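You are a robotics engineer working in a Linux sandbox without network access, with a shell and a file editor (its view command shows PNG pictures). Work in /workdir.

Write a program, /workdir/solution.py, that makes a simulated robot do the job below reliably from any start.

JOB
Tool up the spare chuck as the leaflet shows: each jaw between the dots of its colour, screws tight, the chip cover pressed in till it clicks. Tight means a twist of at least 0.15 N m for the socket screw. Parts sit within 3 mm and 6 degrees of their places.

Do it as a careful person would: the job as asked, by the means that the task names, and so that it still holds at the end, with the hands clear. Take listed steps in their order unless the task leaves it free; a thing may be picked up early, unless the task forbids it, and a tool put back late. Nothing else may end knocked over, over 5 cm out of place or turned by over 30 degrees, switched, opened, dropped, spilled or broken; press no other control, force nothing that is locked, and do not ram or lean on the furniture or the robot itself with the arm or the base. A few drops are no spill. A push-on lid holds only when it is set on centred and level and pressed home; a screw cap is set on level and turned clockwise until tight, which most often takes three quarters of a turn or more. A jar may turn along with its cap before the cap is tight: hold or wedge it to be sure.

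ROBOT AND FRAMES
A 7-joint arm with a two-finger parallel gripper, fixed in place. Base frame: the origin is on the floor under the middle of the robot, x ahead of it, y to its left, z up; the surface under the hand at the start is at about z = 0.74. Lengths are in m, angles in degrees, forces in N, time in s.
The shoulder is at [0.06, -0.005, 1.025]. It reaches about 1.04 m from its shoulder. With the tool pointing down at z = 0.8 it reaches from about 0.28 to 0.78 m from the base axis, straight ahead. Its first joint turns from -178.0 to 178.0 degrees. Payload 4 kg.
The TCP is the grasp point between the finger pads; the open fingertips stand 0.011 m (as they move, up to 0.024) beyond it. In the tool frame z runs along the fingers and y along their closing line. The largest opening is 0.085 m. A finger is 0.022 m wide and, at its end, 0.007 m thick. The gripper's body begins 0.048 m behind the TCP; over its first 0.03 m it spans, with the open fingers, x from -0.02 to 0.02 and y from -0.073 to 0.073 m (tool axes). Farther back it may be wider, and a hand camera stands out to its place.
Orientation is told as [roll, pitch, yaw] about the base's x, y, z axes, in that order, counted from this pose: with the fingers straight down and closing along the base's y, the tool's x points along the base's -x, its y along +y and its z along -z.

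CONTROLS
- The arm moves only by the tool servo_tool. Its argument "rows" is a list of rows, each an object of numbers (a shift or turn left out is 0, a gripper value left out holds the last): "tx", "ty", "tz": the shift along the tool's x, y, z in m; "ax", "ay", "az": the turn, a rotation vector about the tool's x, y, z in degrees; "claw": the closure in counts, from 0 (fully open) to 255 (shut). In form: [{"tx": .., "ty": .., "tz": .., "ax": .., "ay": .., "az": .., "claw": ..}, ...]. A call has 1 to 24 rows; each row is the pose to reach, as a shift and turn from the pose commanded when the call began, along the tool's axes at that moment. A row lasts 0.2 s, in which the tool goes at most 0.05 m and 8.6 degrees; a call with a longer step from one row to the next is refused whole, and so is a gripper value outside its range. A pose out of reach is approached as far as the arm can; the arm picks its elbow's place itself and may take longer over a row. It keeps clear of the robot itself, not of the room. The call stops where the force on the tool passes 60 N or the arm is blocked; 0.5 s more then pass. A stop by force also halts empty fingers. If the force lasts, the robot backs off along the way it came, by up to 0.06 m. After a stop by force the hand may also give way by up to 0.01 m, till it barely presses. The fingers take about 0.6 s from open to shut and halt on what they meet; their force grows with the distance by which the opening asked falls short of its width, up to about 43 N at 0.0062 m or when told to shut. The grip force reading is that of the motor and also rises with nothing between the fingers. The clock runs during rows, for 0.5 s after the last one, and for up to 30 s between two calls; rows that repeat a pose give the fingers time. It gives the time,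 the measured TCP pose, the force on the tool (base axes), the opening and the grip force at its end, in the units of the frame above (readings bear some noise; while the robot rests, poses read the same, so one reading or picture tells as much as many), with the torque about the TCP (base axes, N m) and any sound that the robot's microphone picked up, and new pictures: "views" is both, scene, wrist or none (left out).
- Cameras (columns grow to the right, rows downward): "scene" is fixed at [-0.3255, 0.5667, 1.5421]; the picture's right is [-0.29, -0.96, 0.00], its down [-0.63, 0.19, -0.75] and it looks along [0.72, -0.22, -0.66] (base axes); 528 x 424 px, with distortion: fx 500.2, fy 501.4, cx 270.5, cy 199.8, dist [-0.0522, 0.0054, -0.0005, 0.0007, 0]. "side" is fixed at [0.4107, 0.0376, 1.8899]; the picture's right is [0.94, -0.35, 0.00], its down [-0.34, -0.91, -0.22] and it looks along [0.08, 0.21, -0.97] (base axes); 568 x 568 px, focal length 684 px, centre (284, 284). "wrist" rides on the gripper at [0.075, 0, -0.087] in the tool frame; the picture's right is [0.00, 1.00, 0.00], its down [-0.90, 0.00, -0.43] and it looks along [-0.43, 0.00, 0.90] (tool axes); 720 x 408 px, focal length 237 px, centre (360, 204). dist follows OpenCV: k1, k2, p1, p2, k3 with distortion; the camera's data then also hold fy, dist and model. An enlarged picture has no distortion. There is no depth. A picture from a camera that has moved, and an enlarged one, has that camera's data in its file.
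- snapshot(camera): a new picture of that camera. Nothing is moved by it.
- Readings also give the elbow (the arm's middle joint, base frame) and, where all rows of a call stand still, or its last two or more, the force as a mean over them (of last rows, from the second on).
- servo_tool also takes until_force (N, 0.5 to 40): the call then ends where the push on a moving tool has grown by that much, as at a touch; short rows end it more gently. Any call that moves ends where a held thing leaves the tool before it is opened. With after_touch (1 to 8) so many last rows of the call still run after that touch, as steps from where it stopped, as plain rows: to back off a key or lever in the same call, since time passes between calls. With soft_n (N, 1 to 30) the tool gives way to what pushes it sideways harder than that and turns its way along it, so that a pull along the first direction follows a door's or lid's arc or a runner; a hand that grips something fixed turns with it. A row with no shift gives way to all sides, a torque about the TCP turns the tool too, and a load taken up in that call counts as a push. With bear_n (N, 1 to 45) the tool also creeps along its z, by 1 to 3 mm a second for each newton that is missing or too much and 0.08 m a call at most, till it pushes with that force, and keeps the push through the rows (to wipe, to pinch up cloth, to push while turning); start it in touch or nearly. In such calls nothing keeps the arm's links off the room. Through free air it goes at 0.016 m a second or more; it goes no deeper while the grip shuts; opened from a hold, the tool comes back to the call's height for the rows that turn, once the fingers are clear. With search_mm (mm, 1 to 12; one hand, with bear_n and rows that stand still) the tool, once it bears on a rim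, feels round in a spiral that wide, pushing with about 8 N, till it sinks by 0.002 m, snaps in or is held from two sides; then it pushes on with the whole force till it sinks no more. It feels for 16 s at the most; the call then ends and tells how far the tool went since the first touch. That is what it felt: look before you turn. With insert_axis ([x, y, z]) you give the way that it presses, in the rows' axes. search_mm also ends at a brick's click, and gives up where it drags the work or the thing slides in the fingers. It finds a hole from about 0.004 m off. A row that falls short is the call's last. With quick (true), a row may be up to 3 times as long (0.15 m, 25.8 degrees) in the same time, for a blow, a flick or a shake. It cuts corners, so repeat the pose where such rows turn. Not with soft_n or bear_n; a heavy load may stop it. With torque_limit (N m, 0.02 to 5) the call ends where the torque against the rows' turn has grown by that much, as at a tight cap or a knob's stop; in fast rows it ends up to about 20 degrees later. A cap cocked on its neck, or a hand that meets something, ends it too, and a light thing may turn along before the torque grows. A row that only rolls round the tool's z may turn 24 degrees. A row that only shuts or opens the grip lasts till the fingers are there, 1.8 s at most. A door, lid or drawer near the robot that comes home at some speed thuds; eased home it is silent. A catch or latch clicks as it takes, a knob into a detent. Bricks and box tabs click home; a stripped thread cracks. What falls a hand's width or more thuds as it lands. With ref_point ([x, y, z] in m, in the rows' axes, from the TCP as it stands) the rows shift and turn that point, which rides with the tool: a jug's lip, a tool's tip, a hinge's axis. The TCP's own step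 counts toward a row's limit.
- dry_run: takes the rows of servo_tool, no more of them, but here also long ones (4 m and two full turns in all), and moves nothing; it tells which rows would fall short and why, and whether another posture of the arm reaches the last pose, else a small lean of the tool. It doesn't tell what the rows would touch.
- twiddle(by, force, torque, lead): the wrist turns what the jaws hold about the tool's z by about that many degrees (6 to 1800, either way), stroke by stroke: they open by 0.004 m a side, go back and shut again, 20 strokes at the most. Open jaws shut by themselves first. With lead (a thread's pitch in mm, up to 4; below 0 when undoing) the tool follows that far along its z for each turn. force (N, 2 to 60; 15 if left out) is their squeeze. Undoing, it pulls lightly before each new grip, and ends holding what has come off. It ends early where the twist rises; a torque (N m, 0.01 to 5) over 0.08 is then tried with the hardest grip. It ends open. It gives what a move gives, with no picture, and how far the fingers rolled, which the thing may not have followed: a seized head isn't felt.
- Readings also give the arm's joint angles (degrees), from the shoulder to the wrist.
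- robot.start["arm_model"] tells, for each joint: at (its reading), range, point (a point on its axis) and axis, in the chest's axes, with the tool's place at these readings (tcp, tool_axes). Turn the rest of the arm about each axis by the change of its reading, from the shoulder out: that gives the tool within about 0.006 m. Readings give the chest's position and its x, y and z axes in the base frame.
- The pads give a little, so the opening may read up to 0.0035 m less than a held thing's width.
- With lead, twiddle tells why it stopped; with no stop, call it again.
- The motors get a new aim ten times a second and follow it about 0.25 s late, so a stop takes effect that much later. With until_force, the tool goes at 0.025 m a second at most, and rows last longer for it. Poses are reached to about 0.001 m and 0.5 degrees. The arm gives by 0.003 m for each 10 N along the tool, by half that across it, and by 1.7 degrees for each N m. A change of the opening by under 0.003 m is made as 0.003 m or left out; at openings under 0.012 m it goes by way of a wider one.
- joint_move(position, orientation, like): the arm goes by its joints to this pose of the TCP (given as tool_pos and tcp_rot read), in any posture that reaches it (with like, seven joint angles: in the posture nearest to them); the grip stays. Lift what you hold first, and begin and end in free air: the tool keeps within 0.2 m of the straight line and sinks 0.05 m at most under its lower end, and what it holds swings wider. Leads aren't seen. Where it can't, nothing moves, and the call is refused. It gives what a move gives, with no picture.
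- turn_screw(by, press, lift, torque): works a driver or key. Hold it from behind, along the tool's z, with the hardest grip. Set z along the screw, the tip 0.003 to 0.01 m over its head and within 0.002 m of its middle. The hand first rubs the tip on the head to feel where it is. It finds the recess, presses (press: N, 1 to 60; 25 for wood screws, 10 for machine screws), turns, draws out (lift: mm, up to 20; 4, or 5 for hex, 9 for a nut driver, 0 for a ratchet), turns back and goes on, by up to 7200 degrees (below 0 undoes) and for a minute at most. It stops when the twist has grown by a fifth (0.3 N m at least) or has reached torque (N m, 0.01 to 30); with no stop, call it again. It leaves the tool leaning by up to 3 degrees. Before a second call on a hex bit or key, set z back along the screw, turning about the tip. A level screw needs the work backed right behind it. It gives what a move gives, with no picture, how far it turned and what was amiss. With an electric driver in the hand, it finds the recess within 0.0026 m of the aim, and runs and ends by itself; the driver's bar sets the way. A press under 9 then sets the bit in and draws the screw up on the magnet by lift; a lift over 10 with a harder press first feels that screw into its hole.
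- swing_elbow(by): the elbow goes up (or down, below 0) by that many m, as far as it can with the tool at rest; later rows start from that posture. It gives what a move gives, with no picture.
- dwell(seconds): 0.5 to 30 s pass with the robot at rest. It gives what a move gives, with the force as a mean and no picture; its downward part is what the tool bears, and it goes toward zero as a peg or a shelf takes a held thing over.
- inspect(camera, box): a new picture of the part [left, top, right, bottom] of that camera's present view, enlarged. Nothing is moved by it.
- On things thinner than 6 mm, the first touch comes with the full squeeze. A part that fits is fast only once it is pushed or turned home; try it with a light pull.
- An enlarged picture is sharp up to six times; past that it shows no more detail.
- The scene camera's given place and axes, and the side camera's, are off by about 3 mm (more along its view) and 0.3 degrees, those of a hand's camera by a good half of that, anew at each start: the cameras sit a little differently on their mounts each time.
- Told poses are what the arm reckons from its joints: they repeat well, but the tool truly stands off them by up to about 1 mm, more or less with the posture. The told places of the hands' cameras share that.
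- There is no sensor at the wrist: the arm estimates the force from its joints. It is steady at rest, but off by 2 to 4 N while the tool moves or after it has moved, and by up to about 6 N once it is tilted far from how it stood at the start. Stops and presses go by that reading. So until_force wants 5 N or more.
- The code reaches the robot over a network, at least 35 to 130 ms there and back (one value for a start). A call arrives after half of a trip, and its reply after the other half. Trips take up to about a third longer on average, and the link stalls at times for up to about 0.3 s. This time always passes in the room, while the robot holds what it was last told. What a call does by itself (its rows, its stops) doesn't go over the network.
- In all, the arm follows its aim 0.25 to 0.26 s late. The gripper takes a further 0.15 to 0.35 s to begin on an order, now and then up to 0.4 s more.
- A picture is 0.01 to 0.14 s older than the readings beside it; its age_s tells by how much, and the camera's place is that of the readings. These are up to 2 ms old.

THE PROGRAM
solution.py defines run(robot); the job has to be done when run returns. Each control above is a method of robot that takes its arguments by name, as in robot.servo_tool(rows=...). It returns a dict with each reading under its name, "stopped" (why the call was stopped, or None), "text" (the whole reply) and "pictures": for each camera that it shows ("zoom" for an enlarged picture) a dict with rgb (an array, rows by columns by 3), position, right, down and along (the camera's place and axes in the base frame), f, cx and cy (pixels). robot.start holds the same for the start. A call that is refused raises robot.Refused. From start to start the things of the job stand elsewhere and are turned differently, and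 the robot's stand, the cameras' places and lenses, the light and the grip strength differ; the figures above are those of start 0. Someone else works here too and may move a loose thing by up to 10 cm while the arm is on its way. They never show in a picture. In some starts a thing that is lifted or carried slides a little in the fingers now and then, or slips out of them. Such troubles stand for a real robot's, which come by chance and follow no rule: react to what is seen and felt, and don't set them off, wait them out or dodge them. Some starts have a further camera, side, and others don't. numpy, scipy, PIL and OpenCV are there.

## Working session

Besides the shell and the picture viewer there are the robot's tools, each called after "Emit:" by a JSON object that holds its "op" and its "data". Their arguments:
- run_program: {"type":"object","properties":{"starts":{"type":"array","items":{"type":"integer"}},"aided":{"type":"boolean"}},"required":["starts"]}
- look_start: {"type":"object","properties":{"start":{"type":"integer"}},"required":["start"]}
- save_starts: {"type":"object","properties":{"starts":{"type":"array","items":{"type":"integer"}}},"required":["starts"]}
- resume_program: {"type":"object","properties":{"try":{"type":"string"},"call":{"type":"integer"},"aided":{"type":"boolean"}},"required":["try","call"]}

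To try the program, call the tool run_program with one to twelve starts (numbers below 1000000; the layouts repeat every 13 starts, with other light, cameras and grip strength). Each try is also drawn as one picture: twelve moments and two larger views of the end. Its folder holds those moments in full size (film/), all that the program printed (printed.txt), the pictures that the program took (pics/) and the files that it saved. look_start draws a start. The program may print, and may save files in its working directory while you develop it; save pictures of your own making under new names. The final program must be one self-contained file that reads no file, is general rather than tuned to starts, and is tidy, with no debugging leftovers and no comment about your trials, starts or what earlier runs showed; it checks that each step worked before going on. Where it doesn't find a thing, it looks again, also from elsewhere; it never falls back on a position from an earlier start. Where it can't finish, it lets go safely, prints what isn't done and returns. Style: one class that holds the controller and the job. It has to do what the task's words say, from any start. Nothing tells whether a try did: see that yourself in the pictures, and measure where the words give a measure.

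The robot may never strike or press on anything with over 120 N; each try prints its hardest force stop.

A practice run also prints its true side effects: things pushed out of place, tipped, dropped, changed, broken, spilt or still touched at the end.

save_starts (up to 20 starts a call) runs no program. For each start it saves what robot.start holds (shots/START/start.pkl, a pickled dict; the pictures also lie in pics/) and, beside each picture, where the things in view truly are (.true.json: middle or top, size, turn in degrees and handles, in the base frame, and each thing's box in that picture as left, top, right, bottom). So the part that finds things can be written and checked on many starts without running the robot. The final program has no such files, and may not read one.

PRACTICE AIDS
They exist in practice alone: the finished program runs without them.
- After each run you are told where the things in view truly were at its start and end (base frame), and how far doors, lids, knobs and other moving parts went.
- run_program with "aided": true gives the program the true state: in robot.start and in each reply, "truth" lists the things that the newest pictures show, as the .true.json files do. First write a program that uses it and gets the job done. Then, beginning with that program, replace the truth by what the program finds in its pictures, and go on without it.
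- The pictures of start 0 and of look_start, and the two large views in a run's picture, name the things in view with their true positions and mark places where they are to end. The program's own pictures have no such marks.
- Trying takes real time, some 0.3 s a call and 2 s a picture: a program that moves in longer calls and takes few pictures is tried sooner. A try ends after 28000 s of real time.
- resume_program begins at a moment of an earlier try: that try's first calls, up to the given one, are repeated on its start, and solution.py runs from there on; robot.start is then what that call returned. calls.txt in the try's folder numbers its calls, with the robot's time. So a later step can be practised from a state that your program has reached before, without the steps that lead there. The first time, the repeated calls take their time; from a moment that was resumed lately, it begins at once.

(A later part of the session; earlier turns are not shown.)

Emit:
{"op": "run_program", "data": {"starts": [730,731,732,733,734,735,736,737,738,739], "aided": true}}

```text
start 730: the program ran to its end; ended at 782 s after 321 calls; force stops 0; side effects: none; picture: runs/038_start730/film.png
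truly, at the start (base frame, m): jaw key middle [0.405, 0.533, 0.748], turned 53.0 degrees; top jaw middle [0.211, 0.401, 0.758], turned 6.0 degrees; stop post middle [0.468, 0.422, 0.765], turned -68.0 degrees; jaw key middle [0.048, 0.63, 0.748], turned 41.0 degrees; top jaw middle [0.244, 0.568, 0.758], turned 64.0 degrees; stop post middle [0.261, 0.28, 0.765], turned 114.0 degrees; jaw key middle [0.388, 0.599, 0.748], turned -91.0 degrees; top jaw middle [0.171, 0.678, 0.758], turned -56.0 degrees; stop post middle [0.613, 0.18, 0.765], turned 59.0 degrees; socket screw middle [0.365, 0.265, 0.745], turned 126.0 degrees; socket screw middle [0.449, 0.127, 0.762], turned -46.0 degrees; socket screw middle [0.485, 0.09, 0.762], turned -46.0 degrees; chip cover middle [0.302, 0.656, 0.755], turned -39.0 degrees; chuck parts holder middle [0.47, 0.148, 0.75], turned -46.0 degrees; t-handle hex key middle [0.555, 0.384, 0.803], turned -51.0 degrees; hex key holder middle [0.555, 0.384, 0.76], turned -51.0 degrees
truly, at the end (base frame, m): jaw key middle [0.322, 0.442, 0.821], turned -15.0 degrees; top jaw middle [0.211, 0.401, 0.758], turned 6.0 degrees; stop post middle [0.468, 0.422, 0.765], turned -68.0 degrees; jaw key middle [0.035, 0.644, 0.75], turned 40.0 degrees; top jaw middle [0.244, 0.568, 0.758], turned 64.0 degrees; stop post middle [0.261, 0.281, 0.765], turned 114.0 degrees; jaw key middle [0.389, 0.459, 0.821], turned -135.0 degrees; top jaw middle [0.171, 0.678, 0.758], turned -56.0 degrees; stop post middle [0.613, 0.18, 0.765], turned 59.0 degrees; socket screw middle [0.365, 0.265, 0.745], turned 126.0 degrees; socket screw middle [0.449, 0.127, 0.762], turned -46.0 degrees; socket screw middle [0.485, 0.09, 0.762], turned -46.0 degrees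; chip cover middle [0.361, 0.431, 0.817], turned -153.0 degrees
ould not be seen well enough to take it
jaw key (yellow): it could not be seen well enough to take it
jaw key (yellow): it could not be seen well enough to take it
jaw key (yellow): it could not be seen well enough to take it
jaw key (yellow): it could not be seen well enough to take it
jaw key (yellow): it could not be seen well enough to take it
jaw key (yellow): it could not be seen well enough to take it
jaw key (yellow): it could not be seen well enough to take it
jaw key (yellow): it could not be seen well enough to take it
Not done: jaw key (yellow), jaw (red), jaw (blue), jaw (yellow), screw (red), screw (blue), screw (yellow), stop post (red), stop post (yellow), stop 
END 321 782.0

start 731: the program ran to its end; ended at 1503 s after 864 calls; force stops 0; side effects: stop post is still touched; picture: runs/038_start731/film.png
truly, at the start (base frame, m): jaw key middle [0.506, 0.49, 0.748], turned 124.0 degrees; top jaw middle [0.282, 0.429, 0.758], turned 65.0 degrees; stop post middle [0.687, -0.012, 0.765], turned 11.0 degrees; jaw key middle [0.334, 0.458, 0.748], turned 116.0 degrees; top jaw middle [0.27, 0.502, 0.758], turned 39.0 degrees; stop post middle [0.578, 0.046, 0.765], turned -7.0 degrees; jaw key middle [0.323, 0.307, 0.748], turned -28.0 degrees; top jaw middle [0.199, 0.543, 0.758], turned -102.0 degrees; stop post middle [0.595, -0.033, 0.765], turned 122.0 degrees; socket screw middle [0.449, 0.189, 0.745], turned 82.0 degrees; socket screw middle [0.607, 0.112, 0.762], turned -51.0 degrees; socket screw middle [0.64, 0.071, 0.762], turned -51.0 degrees; chip cover middle [0.436, 0.528, 0.755], turned -46.0 degrees
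truly, at the end (base frame, m): jaw key middle [0.464, 0.371, 0.821], turned -15.0 degrees; top jaw middle [0.54, 0.398, 0.838], turned 45.0 degrees; stop post middle [0.487, 0.418, 0.823], turned 56.0 degrees; jaw key middle [0.513, 0.322, 0.821], turned 105.0 degrees; top jaw middle [0.451, 0.374, 0.838], turned 165.0 degrees; stop post middle [0.56, 0.345, 0.823], turned 23.0 degrees; jaw key middle [0.53, 0.389, 0.821], turned -135.0 degrees; top jaw middle [0.516, 0.309, 0.838], turned -75.0 degrees; stop post middle [0.026, 0.118, 0.148], turned 92.0 degrees; socket screw middle [0.438, 0.378, 0.836], turned -32.0 degrees; socket screw middle [0.519, 0.297, 0.836], turned -22.0 degrees; socket screw middle [0.549, 0.407, 0.836], turned -51.0 degrees; chip cover middle [0.502, 0.361, 0.817], turned -77.0 degrees
chip cover: it is no longer where it was
chip cover: dev drop
jaw key (yellow): it slipped out of the fingers
screw (blue): dev drop
stop post (yellow): it slipped out of the fingers
stop post (yellow): it slipped out of the fingers
stop post (red): dev drop
stop post (blue): it was not found
stop post (blue): it was not found
stop post (blue): it was not found
Not done: stop post (blue)
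END 864 1502.5

start 732: the program ran to its end; ended at 1030 s after 694 calls; force stops 0; side effects: none; picture: runs/038_start732/film.png
truly, at the start (base frame, m): jaw key middle [0.333, 0.072, 0.748], turned -44.0 degrees; top jaw middle [0.456, -0.055, 0.758], turned -34.0 degrees; stop post middle [0.347, -0.147, 0.765], turned 144.0 degrees; jaw key middle [0.396, -0.046, 0.748], turned 6.0 degrees; top jaw middle [0.426, 0.032, 0.758], turned -1.0 degrees; stop post middle [0.351, -0.462, 0.765], turned 127.0 degrees; jaw key middle [0.561, 0.141, 0.748], turned 160.0 degrees; top jaw middle [0.616, 0.143, 0.758], turned 26.0 degrees; stop post middle [0.431, -0.566, 0.765], turned 37.0 degrees; socket screw middle [0.423, -0.35, 0.762], turned -92.0 degrees; socket screw middle [0.421, -0.402, 0.762], turned -92.0 degrees; socket screw middle [0.419, -0.454, 0.762], turned -92.0 degrees; chip cover middle [0.586, 0.029, 0.755], turned -43.0 degrees
truly, at the end (base frame, m): jaw key middle [0.49, -0.165, 0.821], turned -60.0 degrees; top jaw middle [0.563, -0.2, 0.838], turned 0.0 degrees; stop post middle [0.098, -0.157, 0.054], turned -126.0 degrees; jaw key middle [0.55, -0.2, 0.821], turned 0.0 degrees; top jaw middle [0.484, -0.154, 0.838], turned 120.0 degrees; stop post middle [0.54, -0.148, 0.823], turned 173.0 degrees; jaw key middle [0.49, -0.235, 0.821], turned 60.0 degrees; top jaw middle [0.483, -0.246, 0.838], turned -120.0 degrees; stop post middle [0.54, -0.252, 0.823], turned 68.0 degrees; socket screw middle [0.477, -0.257, 0.836], turned -77.0 degrees; socket screw middle [0.477, -0.143, 0.836], turned -18.0 degrees; socket screw middle [0.576, -0.2, 0.836], turned -141.0 degrees; chip cover middle [0.51, -0.2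, 0.817], turned -73.0 degrees
screw (red): dev drop
stop post (yellow): dev drop
stop post (blue): it was not found
stop post (blue): it was not found
stop post (blue): it was not found
Not done: stop post (blue)
END 694 1030.3

start 733: the program ran to its end; ended at 1395 s after 836 calls; force stops 0; side effects: stop post on the floor; picture: runs/038_start733/film.png
truly, at the start (base frame, m): jaw key middle [0.567, 0.568, 0.748], turned 2.0 degrees; top jaw middle [0.498, 0.47, 0.758], turned 47.0 degrees; stop post middle [0.491, 0.4, 0.765], turned -156.0 degrees; jaw key middle [0.576, 0.442, 0.748], turned 63.0 degrees; top jaw middle [0.358, 0.294, 0.758], turned -102.0 degrees; stop post middle [0.684, 0.334, 0.765], turned -52.0 degrees; jaw key middle [0.329, 0.369, 0.748], turned 137.0 degrees; top jaw middle [0.374, 0.623, 0.758], turned 83.0 degrees; stop post middle [0.7, 0.256, 0.765], turned -131.0 degrees; socket screw middle [0.59, 0.083, 0.745], turned 153.0 degrees; socket screw middle [0.696, 0.023, 0.762], turned -56.0 degrees; socket screw middle [0.725, -0.02, 0.762], turned -56.0 degrees; chip cover middle [0.39, 0.419, 0.755], turned 179.0 degrees
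truly, at the end (base frame, m): jaw key middle [0.534, 0.3, 0.821], turned -15.0 degrees; top jaw middle [0.61, 0.327, 0.838], turned 45.0 degrees; stop post middle [0.631, 0.274, 0.823], turned -172.0 degrees; jaw key middle [0.601, 0.318, 0.821], turned 45.0 degrees; top jaw middle [0.522, 0.304, 0.838], turned 165.0 degrees; stop post middle [0.557, 0.348, 0.823], turned -53.0 degrees; jaw key middle [0.583, 0.251, 0.821], turned 105.0 degrees; top jaw middle [0.587, 0.239, 0.838], turned -75.0 degrees; stop post middle [0.486, 0.265, 0.008], turned -58.0 degrees; socket screw middle [0.59, 0.226, 0.836], turned -57.0 degrees; socket screw middle [0.509, 0.307, 0.836], turned 149.0 degrees; socket screw middle [0.619, 0.337, 0.836], turned -10.0 degrees; chip cover middle [0.573, 0.29, 0.817], turned 163.0 degrees
chip cover: dev drop
screw (yellow): dev drop
screw (blue): dev drop
stop post (yellow): dev drop
stop post (blue): it was not found
stop post (blue): it was not found
stop post (blue): it was not found
Not done: stop post (blue)
END 836 1395.0

start 734: the program ran to its end; ended at 1053 s after 619 calls; force stops 0; side effects: none; picture: runs/038_start734/film.png
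truly, at the start (base frame, m): jaw key middle [0.603, 0.22, 0.748], turned 135.0 degrees; top jaw middle [0.463, -0.041, 0.758], turned 30.0 degrees; stop post middle [0.603, -0.33, 0.748], turned 165.0 degrees; jaw key middle [0.326, 0.077, 0.748], turned -90.0 degrees; top jaw middle [0.398, 0.048, 0.758], turned -26.0 degrees; stop post middle [0.352, -0.499, 0.765], turned 70.0 degrees; jaw key middle [0.343, -0.211, 0.748], turned 87.0 degrees; top jaw middle [0.516, 0.142, 0.758], turned -128.0 degrees; stop post middle [0.607, -0.616, 0.765], turned -114.0 degrees; socket screw middle [0.419, -0.303, 0.745], turned 121.0 degrees; socket screw middle [0.425, -0.448, 0.762], turned -88.0 degrees; socket screw middle [0.426, -0.5, 0.762], turned -88.0 degrees; chip cover middle [0.555, -0.064, 0.755], turned -93.0 degrees
truly, at the end (base frame, m): jaw key middle [0.49, -0.235, 0.821], turned 60.0 degrees; top jaw middle [0.563, -0.2, 0.838], turned 0.0 degrees; stop post middle [0.45, -0.2, 0.823], turned 56.0 degrees; jaw key middle [0.49, -0.165, 0.821], turned 120.0 degrees; top jaw middle [0.483, -0.154, 0.838], turned 120.0 degrees; stop post middle [0.54, -0.252, 0.823], turned 100.0 degrees; jaw key middle [0.55, -0.2, 0.821], turned 0.0 degrees; top jaw middle [0.484, -0.246, 0.838], turned -120.0 degrees; stop post middle [0.54, -0.148, 0.823], turned -112.0 degrees; socket screw middle [0.477, -0.143, 0.836], turned 127.0 degrees; socket screw middle [0.576, -0.2, 0.836], turned -69.0 degrees; socket screw middle [0.477, -0.257, 0.836], turned -58.0 degrees; chip cover middle [0.51, -0.2, 0.817], turned -105.0 degrees; t-handle hex key middle [0.629, -0.454, 0.803], turned -93.0 degrees; leaflet middle [0.785, -0.106, 0.873], turned -78.0 degrees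; hex key holder middle [0.629, -0.455, 0.76], turned -93.0 degrees
solution.py:1262: UserWarning: Gimbal lock detected. Setting third angle to zero since it is not possible to uniquely determine all angles.
  return self.grip(plan)
solution.py:1422: UserWarning: Gimbal lock detected. Setting third angle to zero since it is not possible to uniquely determine all angles.
  self.set_down(place)
jaw (blue): it slipped out of the fingers
screw (red): dev drop
screw (blue): dev drop
stop post (blue): dev drop
stop post (blue): it slipped out of the fingers
The chuck is tooled up.
END 619 1052.5

start 735: the program ran to its end; ended at 1417 s after 827 calls; force stops 0; side effects: none; picture: runs/038_start735/film.png
truly, at the start (base frame, m): jaw key middle [0.32, 0.24, 0.748], turned -131.0 degrees; top jaw middle [0.624, 0.397, 0.758], turned 6.0 degrees; stop post middle [0.594, 0.006, 0.765], turned 166.0 degrees; jaw key middle [0.503, 0.493, 0.748], turned 86.0 degrees; top jaw middle [0.478, 0.342, 0.758], turned -149.0 degrees; stop post middle [0.873, 0.184, 0.765], turned 17.0 degrees; jaw key middle [0.408, 0.408, 0.748], turned -9.0 degrees; top jaw middle [0.39, 0.466, 0.758], turned 66.0 degrees; stop post middle [0.566, 0.067, 0.765], turned -120.0 degrees; socket screw middle [0.511, 0.066, 0.745], turned -121.0 degrees; socket screw middle [0.687, -0.091, 0.762], turned -40.0 degrees; socket screw middle [0.727, -0.124, 0.762], turned -40.0 degrees; chip cover middle [0.56, 0.439, 0.755], turned -22.0 degrees; chuck parts holder middle [0.706, -0.068, 0.75], turned -40.0 degrees
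truly, at the end (base frame, m): jaw key middle [0.672, 0.247, 0.821], turned -135.0 degrees; top jaw middle [0.681, 0.257, 0.838], turned 45.0 degrees; stop post middle [0.701, 0.203, 0.823], turned -179.0 degrees; jaw key middle [0.654, 0.18, 0.821], turned 105.0 degrees; top jaw middle [0.592, 0.233, 0.838], turned 164.0 degrees; stop post middle [0.628, 0.277, 0.823], turned 48.0 degrees; jaw key middle [0.605, 0.229, 0.821], turned -15.0 degrees; top jaw middle [0.658, 0.168, 0.838], turned -75.0 degrees; stop post middle [0.601, 0.177, 0.823], turned -109.0 degrees; socket screw middle [0.661, 0.155, 0.836], turned 109.0 degrees; socket screw middle [0.69, 0.266, 0.836], turned 0.0 degrees; socket screw middle [0.58, 0.236, 0.836], turned -158.0 degrees; chip cover middle [0.644, 0.219, 0.817], turned -36.0 degrees; t-handle hex key middle [0.891, 0.058, 0.803], turned -53.0 degrees; leaflet middle [0.932, 0.334, 0.873], turned -44.0 degrees; hex key holder middle [0.891, 0.058, 0.76], turned -53.0 degrees
solution.py:1262: UserWarning: Gimbal lock detected. Setting third angle to zero since it is not possible to uniquely determine all angles.
  return self.grip(plan)
solution.py:1422: UserWarning: Gimbal lock detected. Setting third angle to zero since it is not possible to uniquely determine all angles.
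  self.set_down(place)
screw (yellow): dev drop
screw (yellow): it does not sit in its place
screw (blue): dev drop
stop post (yellow): dev drop
stop post (blue): dev drop
The chuck is tooled up.
END 827 1416.7

start 736: the program ran to its end; ended at 1053 s after 585 calls; force stops 0; side effects: none; picture: runs/038_start736/film.png
truly, at the start (base frame, m): jaw key middle [0.663, -0.09, 0.748], turned 62.0 degrees; top jaw middle [0.587, -0.005, 0.758], turned 27.0 degrees; stop post middle [0.483, -0.439, 0.765], turned -172.0 degrees; jaw key middle [0.731, -0.107, 0.748], turned 82.0 degrees; top jaw middle [0.667, 0.001, 0.758], turned -6.0 degrees; stop post middle [0.496, -0.533, 0.765], turned 114.0 degrees; jaw key middle [0.798, -0.145, 0.748], turned 124.0 degrees; top jaw middle [0.724, 0.085, 0.758], turned -157.0 degrees; stop post middle [0.526, -0.177, 0.765], turned 173.0 degrees; socket screw middle [0.513, -0.352, 0.745], turned 176.0 degrees; socket screw middle [0.572, -0.453, 0.762], turned -91.0 degrees; socket screw middle [0.572, -0.505, 0.762], turned -91.0 degrees; chip cover middle [0.624, 0.078, 0.755], turned -61.0 degrees; t-handle hex key middle [0.737, -0.359, 0.803], turned -122.0 degrees
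truly, at the end (base frame, m): jaw key middle [0.64, -0.165, 0.821], turned 120.0 degrees; top jaw middle [0.713, -0.2, 0.838], turned 0.0 degrees; stop post middle [0.69, -0.252, 0.823], turned -143.0 degrees; jaw key middle [0.7, -0.2, 0.821], turned 0.0 degrees; top jaw middle [0.633, -0.154, 0.838], turned 120.0 degrees; stop post middle [0.69, -0.148, 0.823], turned -145.0 degrees; jaw key middle [0.64, -0.235, 0.821], turned 60.0 degrees; top jaw middle [0.633, -0.246, 0.838], turned -120.0 degrees; stop post middle [0.6, -0.2, 0.823], turned 12.0 degrees; socket screw middle [0.627, -0.257, 0.836], turned -118.0 degrees; socket screw middle [0.726, -0.2, 0.836], turned -76.0 degrees; socket screw middle [0.627, -0.143, 0.836], turned -103.0 degrees; chip cover middle [0.66, -0.2, 0.817], turned -91.0 degrees; t-handle hex key middle [0.737, -0.359, 0.803], turned -122.0 degrees; hex key holder middle [0.737, -0.359, 0.76], turned -122.0 degrees; chuck parts holder middle [0.602, -0.454, 0.75], turned -91.0 degrees
jaw (red): it is no longer where it was
screw (yellow): dev drop
stop post (yellow): dev drop
stop post (red): dev drop
stop post (blue): it is no longer where it was
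The chuck is tooled up.
END 585 1052.9

start 737: the program ran to its end; ended at 1782 s after 1055 calls; force stops 0; side effects: none; picture: runs/038_start737/film.png
truly, at the start (base frame, m): jaw key middle [0.481, 0.083, 0.748], turned -168.0 degrees; top jaw middle [0.463, 0.379, 0.758], turned 53.0 degrees; stop post middle [0.542, 0.047, 0.765], turned -176.0 degrees; jaw key middle [0.442, 0.252, 0.748], turned 78.0 degrees; top jaw middle [0.297, 0.375, 0.758], turned 51.0 degrees; stop post middle [0.583, 0.135, 0.765], turned 32.0 degrees; jaw key middle [0.365, 0.257, 0.748], turned 143.0 degrees; top jaw middle [0.345, 0.639, 0.758], turned -168.0 degrees; stop post middle [0.655, 0.173, 0.765], turned 51.0 degrees; socket screw middle [0.655, 0.063, 0.762], turned -35.0 degrees; socket screw middle [0.697, 0.033, 0.762], turned -35.0 degrees; socket screw middle [0.74, 0.004, 0.762], turned -35.0 degrees; chip cover middle [0.372, 0.468, 0.755], turned -131.0 degrees
truly, at the end (base frame, m): jaw key middle [0.583, 0.251, 0.821], turned -75.0 degrees; top jaw middle [0.61, 0.327, 0.838], turned 45.0 degrees; stop post middle [0.631, 0.274, 0.823], turned -160.0 degrees; jaw key middle [0.534, 0.3, 0.821], turned -15.0 degrees; top jaw middle [0.522, 0.304, 0.838], turned 165.0 degrees; stop post middle [1.046, 0.489, 0.745], turned -135.0 degrees; jaw key middle [0.601, 0.318, 0.821], turned 45.0 degrees; top jaw middle [0.586, 0.238, 0.838], turned -76.0 degrees; stop post middle [0.557, 0.348, 0.823], turned 133.0 degrees; socket screw middle [0.509, 0.307, 0.836], turned -60.0 degrees; socket screw middle [0.59, 0.226, 0.836], turned -33.0 degrees; socket screw middle [0.619, 0.336, 0.836], turned 26.0 degrees; chip cover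 middle [0.573, 0.29, 0.817], turned -161.0 degrees
solution.py:1262: UserWarning: Gimbal lock detected. Setting third angle to zero since it is not possible to uniquely determine all angles.
  return self.grip(plan)
solution.py:1422: UserWarning: Gimbal lock detected. Setting third angle to zero since it is not possible to uniquely determine all angles.
  self.set_down(place)
jaw key (blue): it is no longer where it was
jaw (red): it slipped out of the fingers
screw (red): dev drop
screw (yellow): dev drop
screw (yellow): the fingers did not get hold of it
screw (blue): dev drop
stop post (yellow): dev drop
stop post (red): dev drop
stop post (red): it slipped out of the fingers
stop post (red): it is no longer where it was
stop post (blue): it was not found
stop post (blue): it was not found
stop post (blue): it was not found
Not done: stop post (blue)
END 1055 1782.0

start 738: the program ran to its end; ended at 1227 s after 778 calls; force stops 0; side effects: none; picture: runs/038_start738/film.png
truly, at the start (base frame, m): jaw key middle [0.558, 0.025, 0.748], turned 45.0 degrees; top jaw middle [0.516, 0.245, 0.758], turned 48.0 degrees; stop post middle [0.716, -0.104, 0.765], turned 92.0 degrees; jaw key middle [0.319, 0.289, 0.748], turned 149.0 degrees; top jaw middle [0.405, 0.314, 0.758], turned -147.0 degrees; stop post middle [0.664, 0.104, 0.765], turned -94.0 degrees; jaw key middle [0.526, 0.352, 0.748], turned -163.0 degrees; top jaw middle [0.423, 0.571, 0.758], turned -35.0 degrees; stop post middle [0.601, 0.009, 0.765], turned -133.0 degrees; socket screw middle [0.526, 0.122, 0.745], turned -178.0 degrees; socket screw middle [0.743, -0.035, 0.762], turned -45.0 degrees; socket screw middle [0.779, -0.072, 0.762], turned -45.0 degrees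; chip cover middle [0.511, 0.408, 0.755], turned -52.0 degrees
truly, at the end (base frame, m): jaw key middle [0.605, 0.229, 0.821], turned -15.0 degrees; top jaw middle [0.681, 0.257, 0.838], turned 45.0 degrees; stop post middle [0.701, 0.203, 0.823], turned 122.0 degrees; jaw key middle [0.672, 0.247, 0.821], turned 45.0 degrees; top jaw middle [0.592, 0.233, 0.838], turned 165.0 degrees; stop post middle [0.628, 0.277, 0.823], turned -79.0 degrees; jaw key middle [0.654, 0.18, 0.821], turned 105.0 degrees; top jaw middle [0.657, 0.168, 0.838], turned -75.0 degrees; stop post middle [0.05, 0.187, 0.054], turned 169.0 degrees; socket screw middle [0.58, 0.236, 0.836], turned -31.0 degrees; socket screw middle [0.69, 0.266, 0.836], turned -13.0 degrees; socket screw middle [0.661, 0.155, 0.836], turned 45.0 degrees; chip cover middle [0.644, 0.219, 0.817], turned -81.0 degrees
screw (yellow): dev drop
screw (blue): dev drop
stop post (red): dev drop
stop post (blue): it was not found
stop post (blue): it was not found
stop post (blue): it was not found
Not done: stop post (blue)
END 778 1226.9

start 739: the program ran to its end; ended at 1086 s after 641 calls; force stops 0; side effects: none; picture: runs/038_start739/film.png
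truly, at the start (base frame, m): jaw key middle [0.424, 0.304, 0.748], turned 61.0 degrees; top jaw middle [0.419, 0.423, 0.758], turned 62.0 degrees; stop post middle [0.543, 0.476, 0.765], turned 150.0 degrees; jaw key middle [0.594, 0.453, 0.748], turned -68.0 degrees; top jaw middle [0.369, 0.496, 0.758], turned -146.0 degrees; stop post middle [0.557, 0.459, 0.748], turned 170.0 degrees; jaw key middle [0.33, 0.291, 0.748], turned 51.0 degrees; top jaw middle [0.26, 0.49, 0.758], turned 70.0 degrees; stop post middle [0.404, 0.235, 0.765], turned -172.0 degrees; socket screw middle [0.46, 0.14, 0.745], turned 127.0 degrees; socket screw middle [0.621, 0.082, 0.762], turned -46.0 degrees; socket screw middle [0.657, 0.045, 0.762], turned -46.0 degrees; chip cover middle [0.519, 0.562, 0.755], turned -53.0 degrees; t-handle hex key middle [0.736, 0.252, 0.803], turned -66.0 degrees; chuck parts holder middle [0.643, 0.103, 0.75], turned -46.0 degrees
truly, at the end (base frame, m): jaw key middle [0.499, 0.336, 0.821], turned -15.0 degrees; top jaw middle [0.575, 0.363, 0.838], turned 45.0 degrees; stop post middle [0.522, 0.383, 0.823], turned 151.0 degrees; jaw key middle [0.548, 0.287, 0.821], turned -75.0 degrees; top jaw middle [0.487, 0.339, 0.838], turned 165.0 degrees; stop post middle [0.495, 0.283, 0.823], turned -100.0 degrees; jaw key middle [0.566, 0.353, 0.821], turned 45.0 degrees; top jaw middle [0.551, 0.274, 0.838], turned -75.0 degrees; stop post middle [0.595, 0.31, 0.823], turned -174.0 degrees; socket screw middle [0.474, 0.342, 0.836], turned -90.0 degrees; socket screw middle [0.584, 0.372, 0.836], turned -16.0 degrees; socket screw middle [0.555, 0.261, 0.836], turned -151.0 degrees; chip cover middle [0.537, 0.325, 0.817], turned -67.0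 degrees; t-handle hex key middle [0.736, 0.252, 0.803], turned -66.0 degrees; hex key holder middle [0.736, 0.252, 0.76], turned -66.0 degrees; leaflet middle [0.779, 0.511, 0.873], turned -46.0 degrees
solution.py:1262: UserWarning: Gimbal lock detected. Setting third angle to zero since it is not possible to uniquely determine all angles.
  return self.grip(plan)
solution.py:1422: UserWarning: Gimbal lock detected. Setting third angle to zero since it is not possible to uniquely determine all angles.
  self.set_down(place)
chip cover: dev drop
screw (yellow): it slipped out of the fingers
screw (yellow): it slipped out of the fingers
screw (blue): dev drop
screw (blue): it slipped out of the fingers
stop post (blue): dev drop
The chuck is tooled up.
END 641 1086.0
```

```bash
cd /workdir; grep -v "^ *[0-9]* *[0-9.]*  *colour" runs/038_start730/out.txt | awk '/do jaw key \(yellow\)/{f=1} f' | head -90 | cut -c1-260
```

```text
 238  528.5  > do jaw key (yellow)
 238  528.5    > choose jaw key (yellow)
 238  528.5    < choose plan(jaw key@[0.0345 0.6436 0.75  ]/l89/s1.33 cost 147 tilt 52 open 0.024 tool <[0.052  0.6244 0.7658] [-180.   -52.   132.4]>) cpu 0.2
 241  535.6    > review [view]
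 241  535.6    < review [jaw key@[0.0345 0.6434 0.75  ]/l89/s1.63] cpu 0.1
 244  543.8    > review [view]
 244  543.8    < review [jaw key@[0.0345 0.6437 0.75  ]/l89/s1.53] cpu 0.2
 246  551.0    > review [view]
 246  551.0    < review [jaw key@[0.0346 0.6429 0.75  ]/l89/s1.47] cpu 0.1
 248  555.4    > review [view]
 248  555.4    < review [jaw key@[0.0343 0.6435 0.75  ]/l89/s1.49] cpu 0.3
 248  555.4  ! FAIL do RuntimeError('it could not be seen well enough to take it')
jaw key (yellow): it could not be seen well enough to take it
 248  555.4  > recover
 249  560.5  > do jaw key (yellow)
 249  560.5    > choose jaw key (yellow)
 249  560.5    < choose plan(jaw key@[0.0343 0.6435 0.75  ]/l89/s1.49 cost 84 tilt 42 open 0.024 tool <[0.047  0.629  0.7715] [180.  -42.  131.2]>) cpu 3.3
 251  567.0    > review [view]
 251  567.0    < review [jaw key@[0.0343 0.6427 0.75  ]/l89/s1.61] cpu 0.1
 253  571.3    > review [view]
 253  571.3    < review [jaw key@[0.0349 0.6436 0.75  ]/l89/s1.46] cpu 0.1
 255  578.3    > review [view]
 255  578.3    < review [jaw key@[0.0347 0.6429 0.75  ]/l89/s1.54] cpu 0.1
 257  582.6    > review [view]
 257  582.6    < review [jaw key@[0.0346 0.6436 0.75  ]/l89/s1.45] cpu 0.2
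 257  582.6  ! FAIL do RuntimeError('it could not be seen well enough to take it')
jaw key (yellow): it could not be seen well enough to take it
 257  582.6  > recover
 258  587.8  > do jaw key (yellow)
 258  587.8    > choose jaw key (yellow)
 258  587.8    < choose plan(jaw key@[0.0346 0.6436 0.75  ]/l89/s1.45 cost 83 tilt 42 open 0.024 tool <[0.0473 0.629  0.7715] [180. -42. 131.]>) cpu 3.1
 260  594.1    > review [view]
 260  594.1    < review [jaw key@[0.0347 0.6429 0.75  ]/l89/s1.48] cpu 0.1
 262  598.2    > review [view]
 262  598.2    < review [jaw key@[0.0346 0.6436 0.75  ]/l89/s1.41] cpu 0.1
 264  605.2    > review [view]
 264  605.2    < review [jaw key@[0.0345 0.643  0.75  ]/l89/s1.46] cpu 0.1
 266  609.6    > review [view]
 266  609.6    < review [jaw key@[0.0346 0.6437 0.75  ]/l89/s1.46] cpu 0.1
 266  609.6  ! FAIL do RuntimeError('it could not be seen well enough to take it')
jaw key (yellow): it could not be seen well enough to take it
 266  609.6  > recover
 267  614.9  > do jaw key (yellow)
 267  614.9    > choose jaw key (yellow)
 267  614.9    < choose plan(jaw key@[0.0346 0.6437 0.75  ]/l89/s1.46 cost 84 tilt 42 open 0.024 tool <[0.0472 0.6291 0.7715] [180.  -42.  130.7]>) cpu 3.9
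 269  622.0    > review [view]
 269  622.0    < review [jaw key@[0.0346 0.6429 0.75  ]/l89/s1.51] cpu 0.1
 271  626.3    > review [view]
 271  626.3    < review [jaw key@[0.0345 0.6438 0.75  ]/l89/s1.54] cpu 0.2
 273  634.1    > review [view]
 273  634.1    < review [jaw key@[0.0345 0.643  0.75  ]/l89/s1.55] cpu 0.1
 275  638.4    > review [view]
 275  638.4    < review [jaw key@[0.0346 0.6438 0.75  ]/l89/s1.50] cpu 0.2
 275  638.4  ! FAIL do RuntimeError('it could not be seen well enough to take it')
jaw key (yellow): it could not be seen well enough to take it
 275  638.4  > recover
 276  642.9  > do jaw key (yellow)
 276  642.9    > choose jaw key (yellow)
 276  642.9    < choose plan(jaw key@[0.0346 0.6438 0.75  ]/l89/s1.50 cost 84 tilt 42 open 0.024 tool <[0.0473 0.6292 0.7715] [-180.  -42.  131.]>) cpu 3.0
 278  649.0    > review [view]
 278  649.0    < review [jaw key@[0.0343 0.6431 0.75  ]/l89/s1.48] cpu 0.1
 280  653.5    > review [view]
 280  653.5    < review [jaw key@[0.0345 0.6435 0.75  ]/l89/s1.52] cpu 0.1
 282  661.3    > review [view]
 282  661.3    < review [jaw key@[0.0344 0.643  0.75  ]/l89/s1.59] cpu 0.1
 284  665.7    > review [view]
 284  665.7    < review [jaw key@[0.0344 0.6436 0.75  ]/l89/s1.46] cpu 0.1
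 284  665.7  ! FAIL do RuntimeError('it could not be seen well enough to take it')
jaw key (yellow): it could not be seen well enough to take it
 284  665.7  > recover
 285  670.0  > do jaw key (yellow)
 285  670.0    > choose jaw key (yellow)
 285  670.0    < choose plan(jaw key@[0.0344 0.6436 0.75  ]/l89/s1.46 cost 84 tilt 42 open 0.024 tool <[0.0472 0.6291 0.7715] [180.  -42.  131.2]>) cpu 2.9
 287  676.1    > review [view]
 287  676.1    < review [jaw key@[0.0342 0.643  0.75  ]/l89/s1.44] cpu 0.1
 289  680.5    > review [view]
 289  680.5    < review [jaw key@[0.0345 0.6438 0.75  ]/l89/s1.52] cpu 0.1
 291  687.5    > review [view]
 291  687.5    < review [jaw key@[0.034 0.643 0.75 ]/l89/s1.50] cpu 0.1
 293  691.8    > review [view]
 293  691.8    < review [jaw key@[0.0345 0.6437 0.75  ]/l89/s1.55] cpu 0.1
 293  691.8  ! FAIL do RuntimeError('it could not be seen well enough to take it')
jaw key (yellow): it could not be seen well enough to take it
 293  691.8  > recover
 294  697.1  > do jaw key (yellow)
 294  697.1    > choose jaw key (yellow)
 294  697.1    < choose plan(jaw key@[0.0345 0.6437 0.75  ]/l89/s1.55 cost 84 tilt 42 open 0.024 tool <[0.0471 0.6291 0.7715] [180.  -42.  130.9]>) cpu 3.8
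 296  704.1    > review [view]
 296  704.1    < review [jaw key@[0.0346 0.6431 0.75  ]/l89/s1.57] cpu 0.1
 298  708.3    > review [view]
```

```bash
cd /workdir; timeout 500 python3 sl.py 038 026 020
```

```text
020_start202 154 yellow jaw dt 10.5 from pick 0.01 chuck 0.30 z 0.81 -> ([0.656, 0.168, 0.865], 0, 'r 0.053')
020_start205 83 jaw key dt 8.8 from pick 0.00 chuck 0.33 z 0.81 -> ([0.31, 0.306, 0.746], 90, 'r 0.345')
020_start205 361 screw dt 23.9 from pick 0.25 chuck 0.09 z 0.87 -> ([0.58, 0.236, 0.836], 0, 'r 0.066')
020_start205 446 stop post dt 10.7 from pick 0.00 chuck 0.33 z 0.92 -> ([0.711, -0.083, 0.748], 90, 'r 0.310')
020_start206 38 chip cover dt 8.5 from pick 0.00 chuck 0.24 z 0.82 -> ([0.541, 0.565, 0.755], 0, 'r 0.240')
020_start207 136 red jaw dt 9.2 from pick 0.01 chuck 0.22 z 0.81 -> ([0.392, 0.209, 0.758], 0, 'r 0.218')
020_start210 58 jaw key dt 9.0 from pick 0.00 chuck 0.17 z 0.81 -> ([0.413, 0.599, 0.75], 90, 'r 0.176')
020_start210 136 jaw key dt 10.8 from pick 0.00 chuck 0.14 z 0.89 -> ([0.322, 0.441, 0.846], 0, 'r 0.040')
020_start210 521 stop post dt 10.6 from pick 0.00 chuck 0.11 z 0.93 -> ([0.492, 0.552, 0.748], 90, 'r 0.179')
026_start301 36 chip cover dt 9.1 from pick 0.00 chuck 0.23 z 0.82 -> ([0.361, 0.431, 0.843], 0, 'r 0.000')
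026_start301 1243 stop post dt 9.2 from pick 0.00 chuck 0.18 z 0.83 -> ([0.284, 0.295, 0.748], 90, 'r 0.156')
026_start305 1496 screw dt 18.3 from pick 0.18 chuck 0.09 z 0.89 -> ([0.371, -0.129, 0.745], 83, 'r 0.156')
026_start308 61 jaw key dt 11.3 from pick 0.04 chuck 0.19 z 0.89 -> ([0.601, 0.318, 0.846], 0, 'r 0.039')
026_start308 466 stop post dt 9.3 from pick 0.00 chuck 0.16 z 0.83 -> ([0.56, 0.109, 0.748], 90, 'r 0.181')
038_start730 210 jaw key dt 8.6 from pick 0.00 chuck 0.37 z 0.81 -> ([0.035, 0.644, 0.75], 90, 'r 0.388')
038_start731 184 jaw key dt 9.4 from pick 0.00 chuck 0.13 z 0.81 -> ([0.485, 0.483, 0.75], 90, 'r 0.124')
038_start731 503 stop post dt 10.8 from pick 0.00 chuck 0.40 z 0.90 -> ([0.559, 0.345, 0.853], 0, 'r 0.059')
038_start731 520 stop post dt 9.6 from pick 0.00 chuck 0.42 z 0.83 -> ([0.559, 0.345, 0.853], 0, 'r 0.059')
038_start734 164 blue jaw dt 11.5 from pick 0.01 chuck 0.28 z 0.87 -> ([0.483, -0.154, 0.865], 0, 'r 0.053')
038_start734 531 stop post dt 12.3 from pick 0.17 chuck 0.12 z 0.91 -> ([0.452, -0.068, 0.748], 90, 'r 0.144')
038_start737 181 red jaw dt 11.2 from pick 0.03 chuck 0.11 z 0.90 -> ([0.465, 0.383, 0.758], 0, 'r 0.143')
038_start737 762 stop post dt 9.6 from pick 0.05 chuck 0.10 z 0.91 -> ([0.651, 0.119, 0.748], 90, 'r 0.187')
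038_start739 315 screw dt 13.1 from pick 0.27 chuck 0.06 z 0.91 -> ([0.451, 0.262, 0.745], 83, 'r 0.107')
038_start739 374 screw dt 8.4 from pick 0.02 chuck 0.27 z 0.80 -> ([0.285, 0.4, 0.745], 83, 'r 0.263')
038_start739 457 screw dt 10.6 from pick 0.00 chuck 0.19 z 0.92 -> ([0.527, 0.491, 0.745], 83, 'r 0.166')
```

```bash
cd /workdir; cat tl.py; python3 tl.py '038_start737' 'stop post' | tail -40 | cut -c1-200; awk '$1>=700 && $1<=860' runs/038_start737/out.txt | grep -v "colour\|shows\|fit " | cut -c1-220
```

```text
# timeline of one true thing: tl.py run name
import sys,glob,numpy as np
from build import records
d=glob.glob('runs/'+sys.argv[1])[0]; seen=[]
for e in records(d+'/views.pkl'):
    for t in e['truth']:
        if sys.argv[2] in t['name'] and not any(np.allclose(t['centre'],c,atol=.0025) for c in seen):
            seen.append(t['centre']); print(e['n'],t['centre'],t.get('tilt'),e['who'][-3:])
3 [0.542, 0.047, 0.765] 0 ['work', 'survey', 'sweep']
3 [0.583, 0.135, 0.765] 0 ['work', 'survey', 'sweep']
3 [0.655, 0.173, 0.765] 0 ['work', 'survey', 'sweep']
607 [1.046, 0.489, 0.745] 90 ['audit', 'circle_chuck', 'look']
705 [0.633, 0.274, 0.854] 1 ['insert', 'measure_hold', 'look']
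714 [0.631, 0.274, 0.823] 0 ['fit_part', 'sits', 'look']
728 [0.618, 0.244, 0.818] 90 ['audit', 'circle_chuck', 'look']
767 [0.651, 0.119, 0.748] 90 ['audit', 'circle_chuck', 'look']
806 [0.382, 0.265, 0.773] 90 ['set_down', 'measure_hold', 'look']
813 [0.383, 0.264, 0.748] 90 ['fit_part', 'fetch', 'look']
838 [0.558, 0.348, 0.853] 1 ['insert', 'measure_hold', 'look']
848 [0.557, 0.348, 0.823] 0 ['fit_part', 'sits', 'look']
 703 1229.2    < grip <[0.6306 0.2736 0.7979] [ 0.   0.  14.8]> cpu 0.1
 703 1229.2    > insert <[0.6306 0.2736 0.7979] [ 0.   0.  14.8]>
 710 1238.9    > let_go
 712 1241.4    < let_go stop post@[0.5417 0.0468 0.7654]/l0/s1.70 cpu 0.0
 712 1241.4    > sits stop post (yellow)
 714 1243.1    < sits True cpu 0.1
 714 1243.1  > do stop post (red)
 714 1243.1    > choose stop post (red)
 714 1243.1    < choose plan(stop post@[0.6549 0.1711 0.7654]/l0/s1.59 cost 0 tilt 0 open 0.028 tool <[0.6549 0.1711 0.7919] [180.    0.   90.1]>) cpu 0.2
 716 1245.3    > review [view]
 716 1245.3    < review [stop post@[0.6549 0.1727 0.7654]/l0/s1.73] cpu 0.3
 716 1245.3    > grip plan(stop post@[0.6549 0.1727 0.7654]/l0/s1.73 cost 0 tilt 0 open 0.028 tool <[0.6549 0.1727 0.7919] [180.    0.   89.8]>)
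 722 1253.8    < grip <[0.5573 0.3474 0.7979] [ 0.   0.  14.8]> cpu 0.1
 722 1253.8    > insert <[0.5573 0.3474 0.7979] [ 0.   0.  14.8]>
 724 1259.1    ! FAIL insert RuntimeError('dev drop')
 724 1259.1  ! FAIL do RuntimeError('dev drop')
 724 1259.1  > recover
 725 1260.4    > audit
 741 1285.9      > strays stop post [view, view, view, view, view, view]
 741 1285.9      < strays [stop post@[0.6233 0.2338 0.817 ]/l84/s0.36] cpu 4.9
 741 1285.9  > do stop post (red)
 741 1285.9    > choose stop post (red)
 741 1285.9      > search stop post [0.5462 0.2954 0.9207]
 754 1315.1        > strays stop post [view, view, view, view, view, view]
 754 1315.1        < strays [stop post@[0.6238 0.2331 0.8157]/l79/s0.38] cpu 5.2
 754 1315.1        > review [view, view, view, view, view, view]
 754 1315.1        < review [] cpu 0.6
 754 1315.1      > rescue stop post@[0.6238 0.2331 0.8157]/l79/s0.38
 754 1315.1      < rescue plan(stop post@[0.6238 0.2331 0.8157]/l79/s0.38 cost 94 tilt 4 open 0.028 tool <[0.6362 0.2153 0.8322] [177.7  -3.  134.1]>) cpu 12.7
 754 1315.1    < choose plan(stop post@[0.6238 0.2331 0.8157]/l79/s0.38 cost 94 tilt 4 open 0.028 tool <[0.6362 0.2153 0.8322] [177.7  -3.  134.1]>) cpu 18.9
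 756 1337.4    > grip plan(stop post@[0.6238 0.2331 0.8157]/l79/s0.38 cost 94 tilt 4 open 0.028 tool <[0.6362 0.2153 0.8322] [177.7  -3.  134.1]>)
 761 1345.4    < grip <[0.4671 0.1155 0.7455] [ -2.   79.8 117.7]> cpu 0.0
 761 1345.4    > set_down <[0.4671 0.1155 0.7455] [ -2.   79.8 117.7]>
 762 1347.0    ! FAIL set_down RuntimeError('it slipped out of the fingers')
 762 1347.0  ! FAIL do RuntimeError('it slipped out of the fingers')
 762 1347.0  > recover
 764 1349.7    > audit
 779 1375.1      > strays stop post [view, view, view, view, view, view]
 779 1375.1      < strays [] cpu 0.7
 779 1375.1  > do stop post (red)
 779 1375.1    > choose stop post (red)
 779 1375.1      > search stop post [0.6019 0.1919 0.9067]
 795 1404.6        > strays stop post [view, view, view, view, view, view]
 795 1404.6        < strays [] cpu 0.6
 795 1404.6        > review [view, view, view, view, view, view]
 795 1404.6        < review [stop post@[0.6506 0.1182 0.748 ]/l89/s1.45] cpu 1.5
 795 1404.6    < choose plan(stop post@[0.6506 0.1182 0.748 ]/l89/s1.45 cost 36 tilt 0 open 0.063 tool <[0.6446 0.1218 0.7624] [180.    0.  148.7]>) cpu 3.4
 797 1409.7    > review [view]
 797 1409.7    < review [stop post@[0.6504 0.1185 0.748 ]/l89/s1.34] cpu 0.3
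 797 1409.7    > grip plan(stop post@[0.6504 0.1185 0.748 ]/l89/s1.34 cost 36 tilt 0 open 0.063 tool <[0.6444 0.1221 0.7644] [180.    0.  148.8]>)
 803 1419.6    < grip <[0.3819 0.2383 0.748 ] [-90.  90.   0.]> cpu 0.1
 803 1419.6    > set_down <[0.3819 0.2383 0.748 ] [-90.  90.   0.]>
 808 1428.8      > let_go
 810 1431.6      < let_go stop post@[0.6502 0.1187 0.748 ]/l89/s1.34 cpu 0.0
 810 1431.6  > do stop post (red)
 810 1431.6    > choose stop post (red)
 810 1431.6    < choose plan(stop post@[0.3819 0.2638 0.748 ]/l89/s1.34 cost 87 tilt 42 open 0.028 tool <[0.3819 0.2929 0.7665] [-180.   42.   90.]>) cpu 0.1
 813 1437.1    > review [view]
 813 1437.1    < review [stop post@[0.3829 0.2628 0.748 ]/l89/s1.47] cpu 0.5
 813 1437.1    > grip plan(stop post@[0.3829 0.2628 0.748 ]/l89/s1.47 cost 84 tilt 42 open 0.028 tool <[0.383  0.292  0.7665] [180.   42.   89.7]>)
 818 1442.8    ! FAIL grip RuntimeError('it is no longer where it was')
 818 1442.8  ! FAIL do RuntimeError('it is no longer where it was')
 818 1442.8  > recover
 819 1444.2  > do stop post (red)
 819 1444.2    > choose stop post (red)
 819 1444.2      > search stop post [0.383 0.263 0.748]
 827 1459.7        > review [view, view, view]
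 827 1459.7        < review [stop post@[0.3828 0.264  0.748 ]/l89/s1.40] cpu 0.8
 827 1459.7    < choose plan(stop post@[0.3828 0.264  0.748 ]/l89/s1.40 cost 107 tilt 32 open 0.028 tool <[0.383  0.2887 0.7674] [180.   32.   89.7]>) cpu 1.1
 829 1463.6    > review [view]
 829 1463.6    < review [stop post@[0.383  0.2634 0.748 ]/l89/s1.58] cpu 0.4
 829 1463.6    > grip plan(stop post@[0.383  0.2634 0.748 ]/l89/s1.58 cost 104 tilt 32 open 0.028 tool <[0.3831 0.2881 0.7674] [180.   32.   89.7]>)
 835 1472.0    < grip <[0.5573 0.3474 0.7979] [  0.    0.  -45.2]> cpu 0.1
 835 1472.0    > insert <[0.5573 0.3474 0.7979] [  0.    0.  -45.2]>
 843 1483.9    > let_go
 845 1486.4    < let_go stop post@[0.3829 0.2634 0.748 ]/l89/s1.58 cpu 0.0
 845 1486.4    > sits stop post (red)
 848 1491.3    < sits True cpu 0.2
 848 1491.3  > do stop post (blue)
 848 1491.3    > choose stop post (blue)
 848 1491.3      > search stop post None
```

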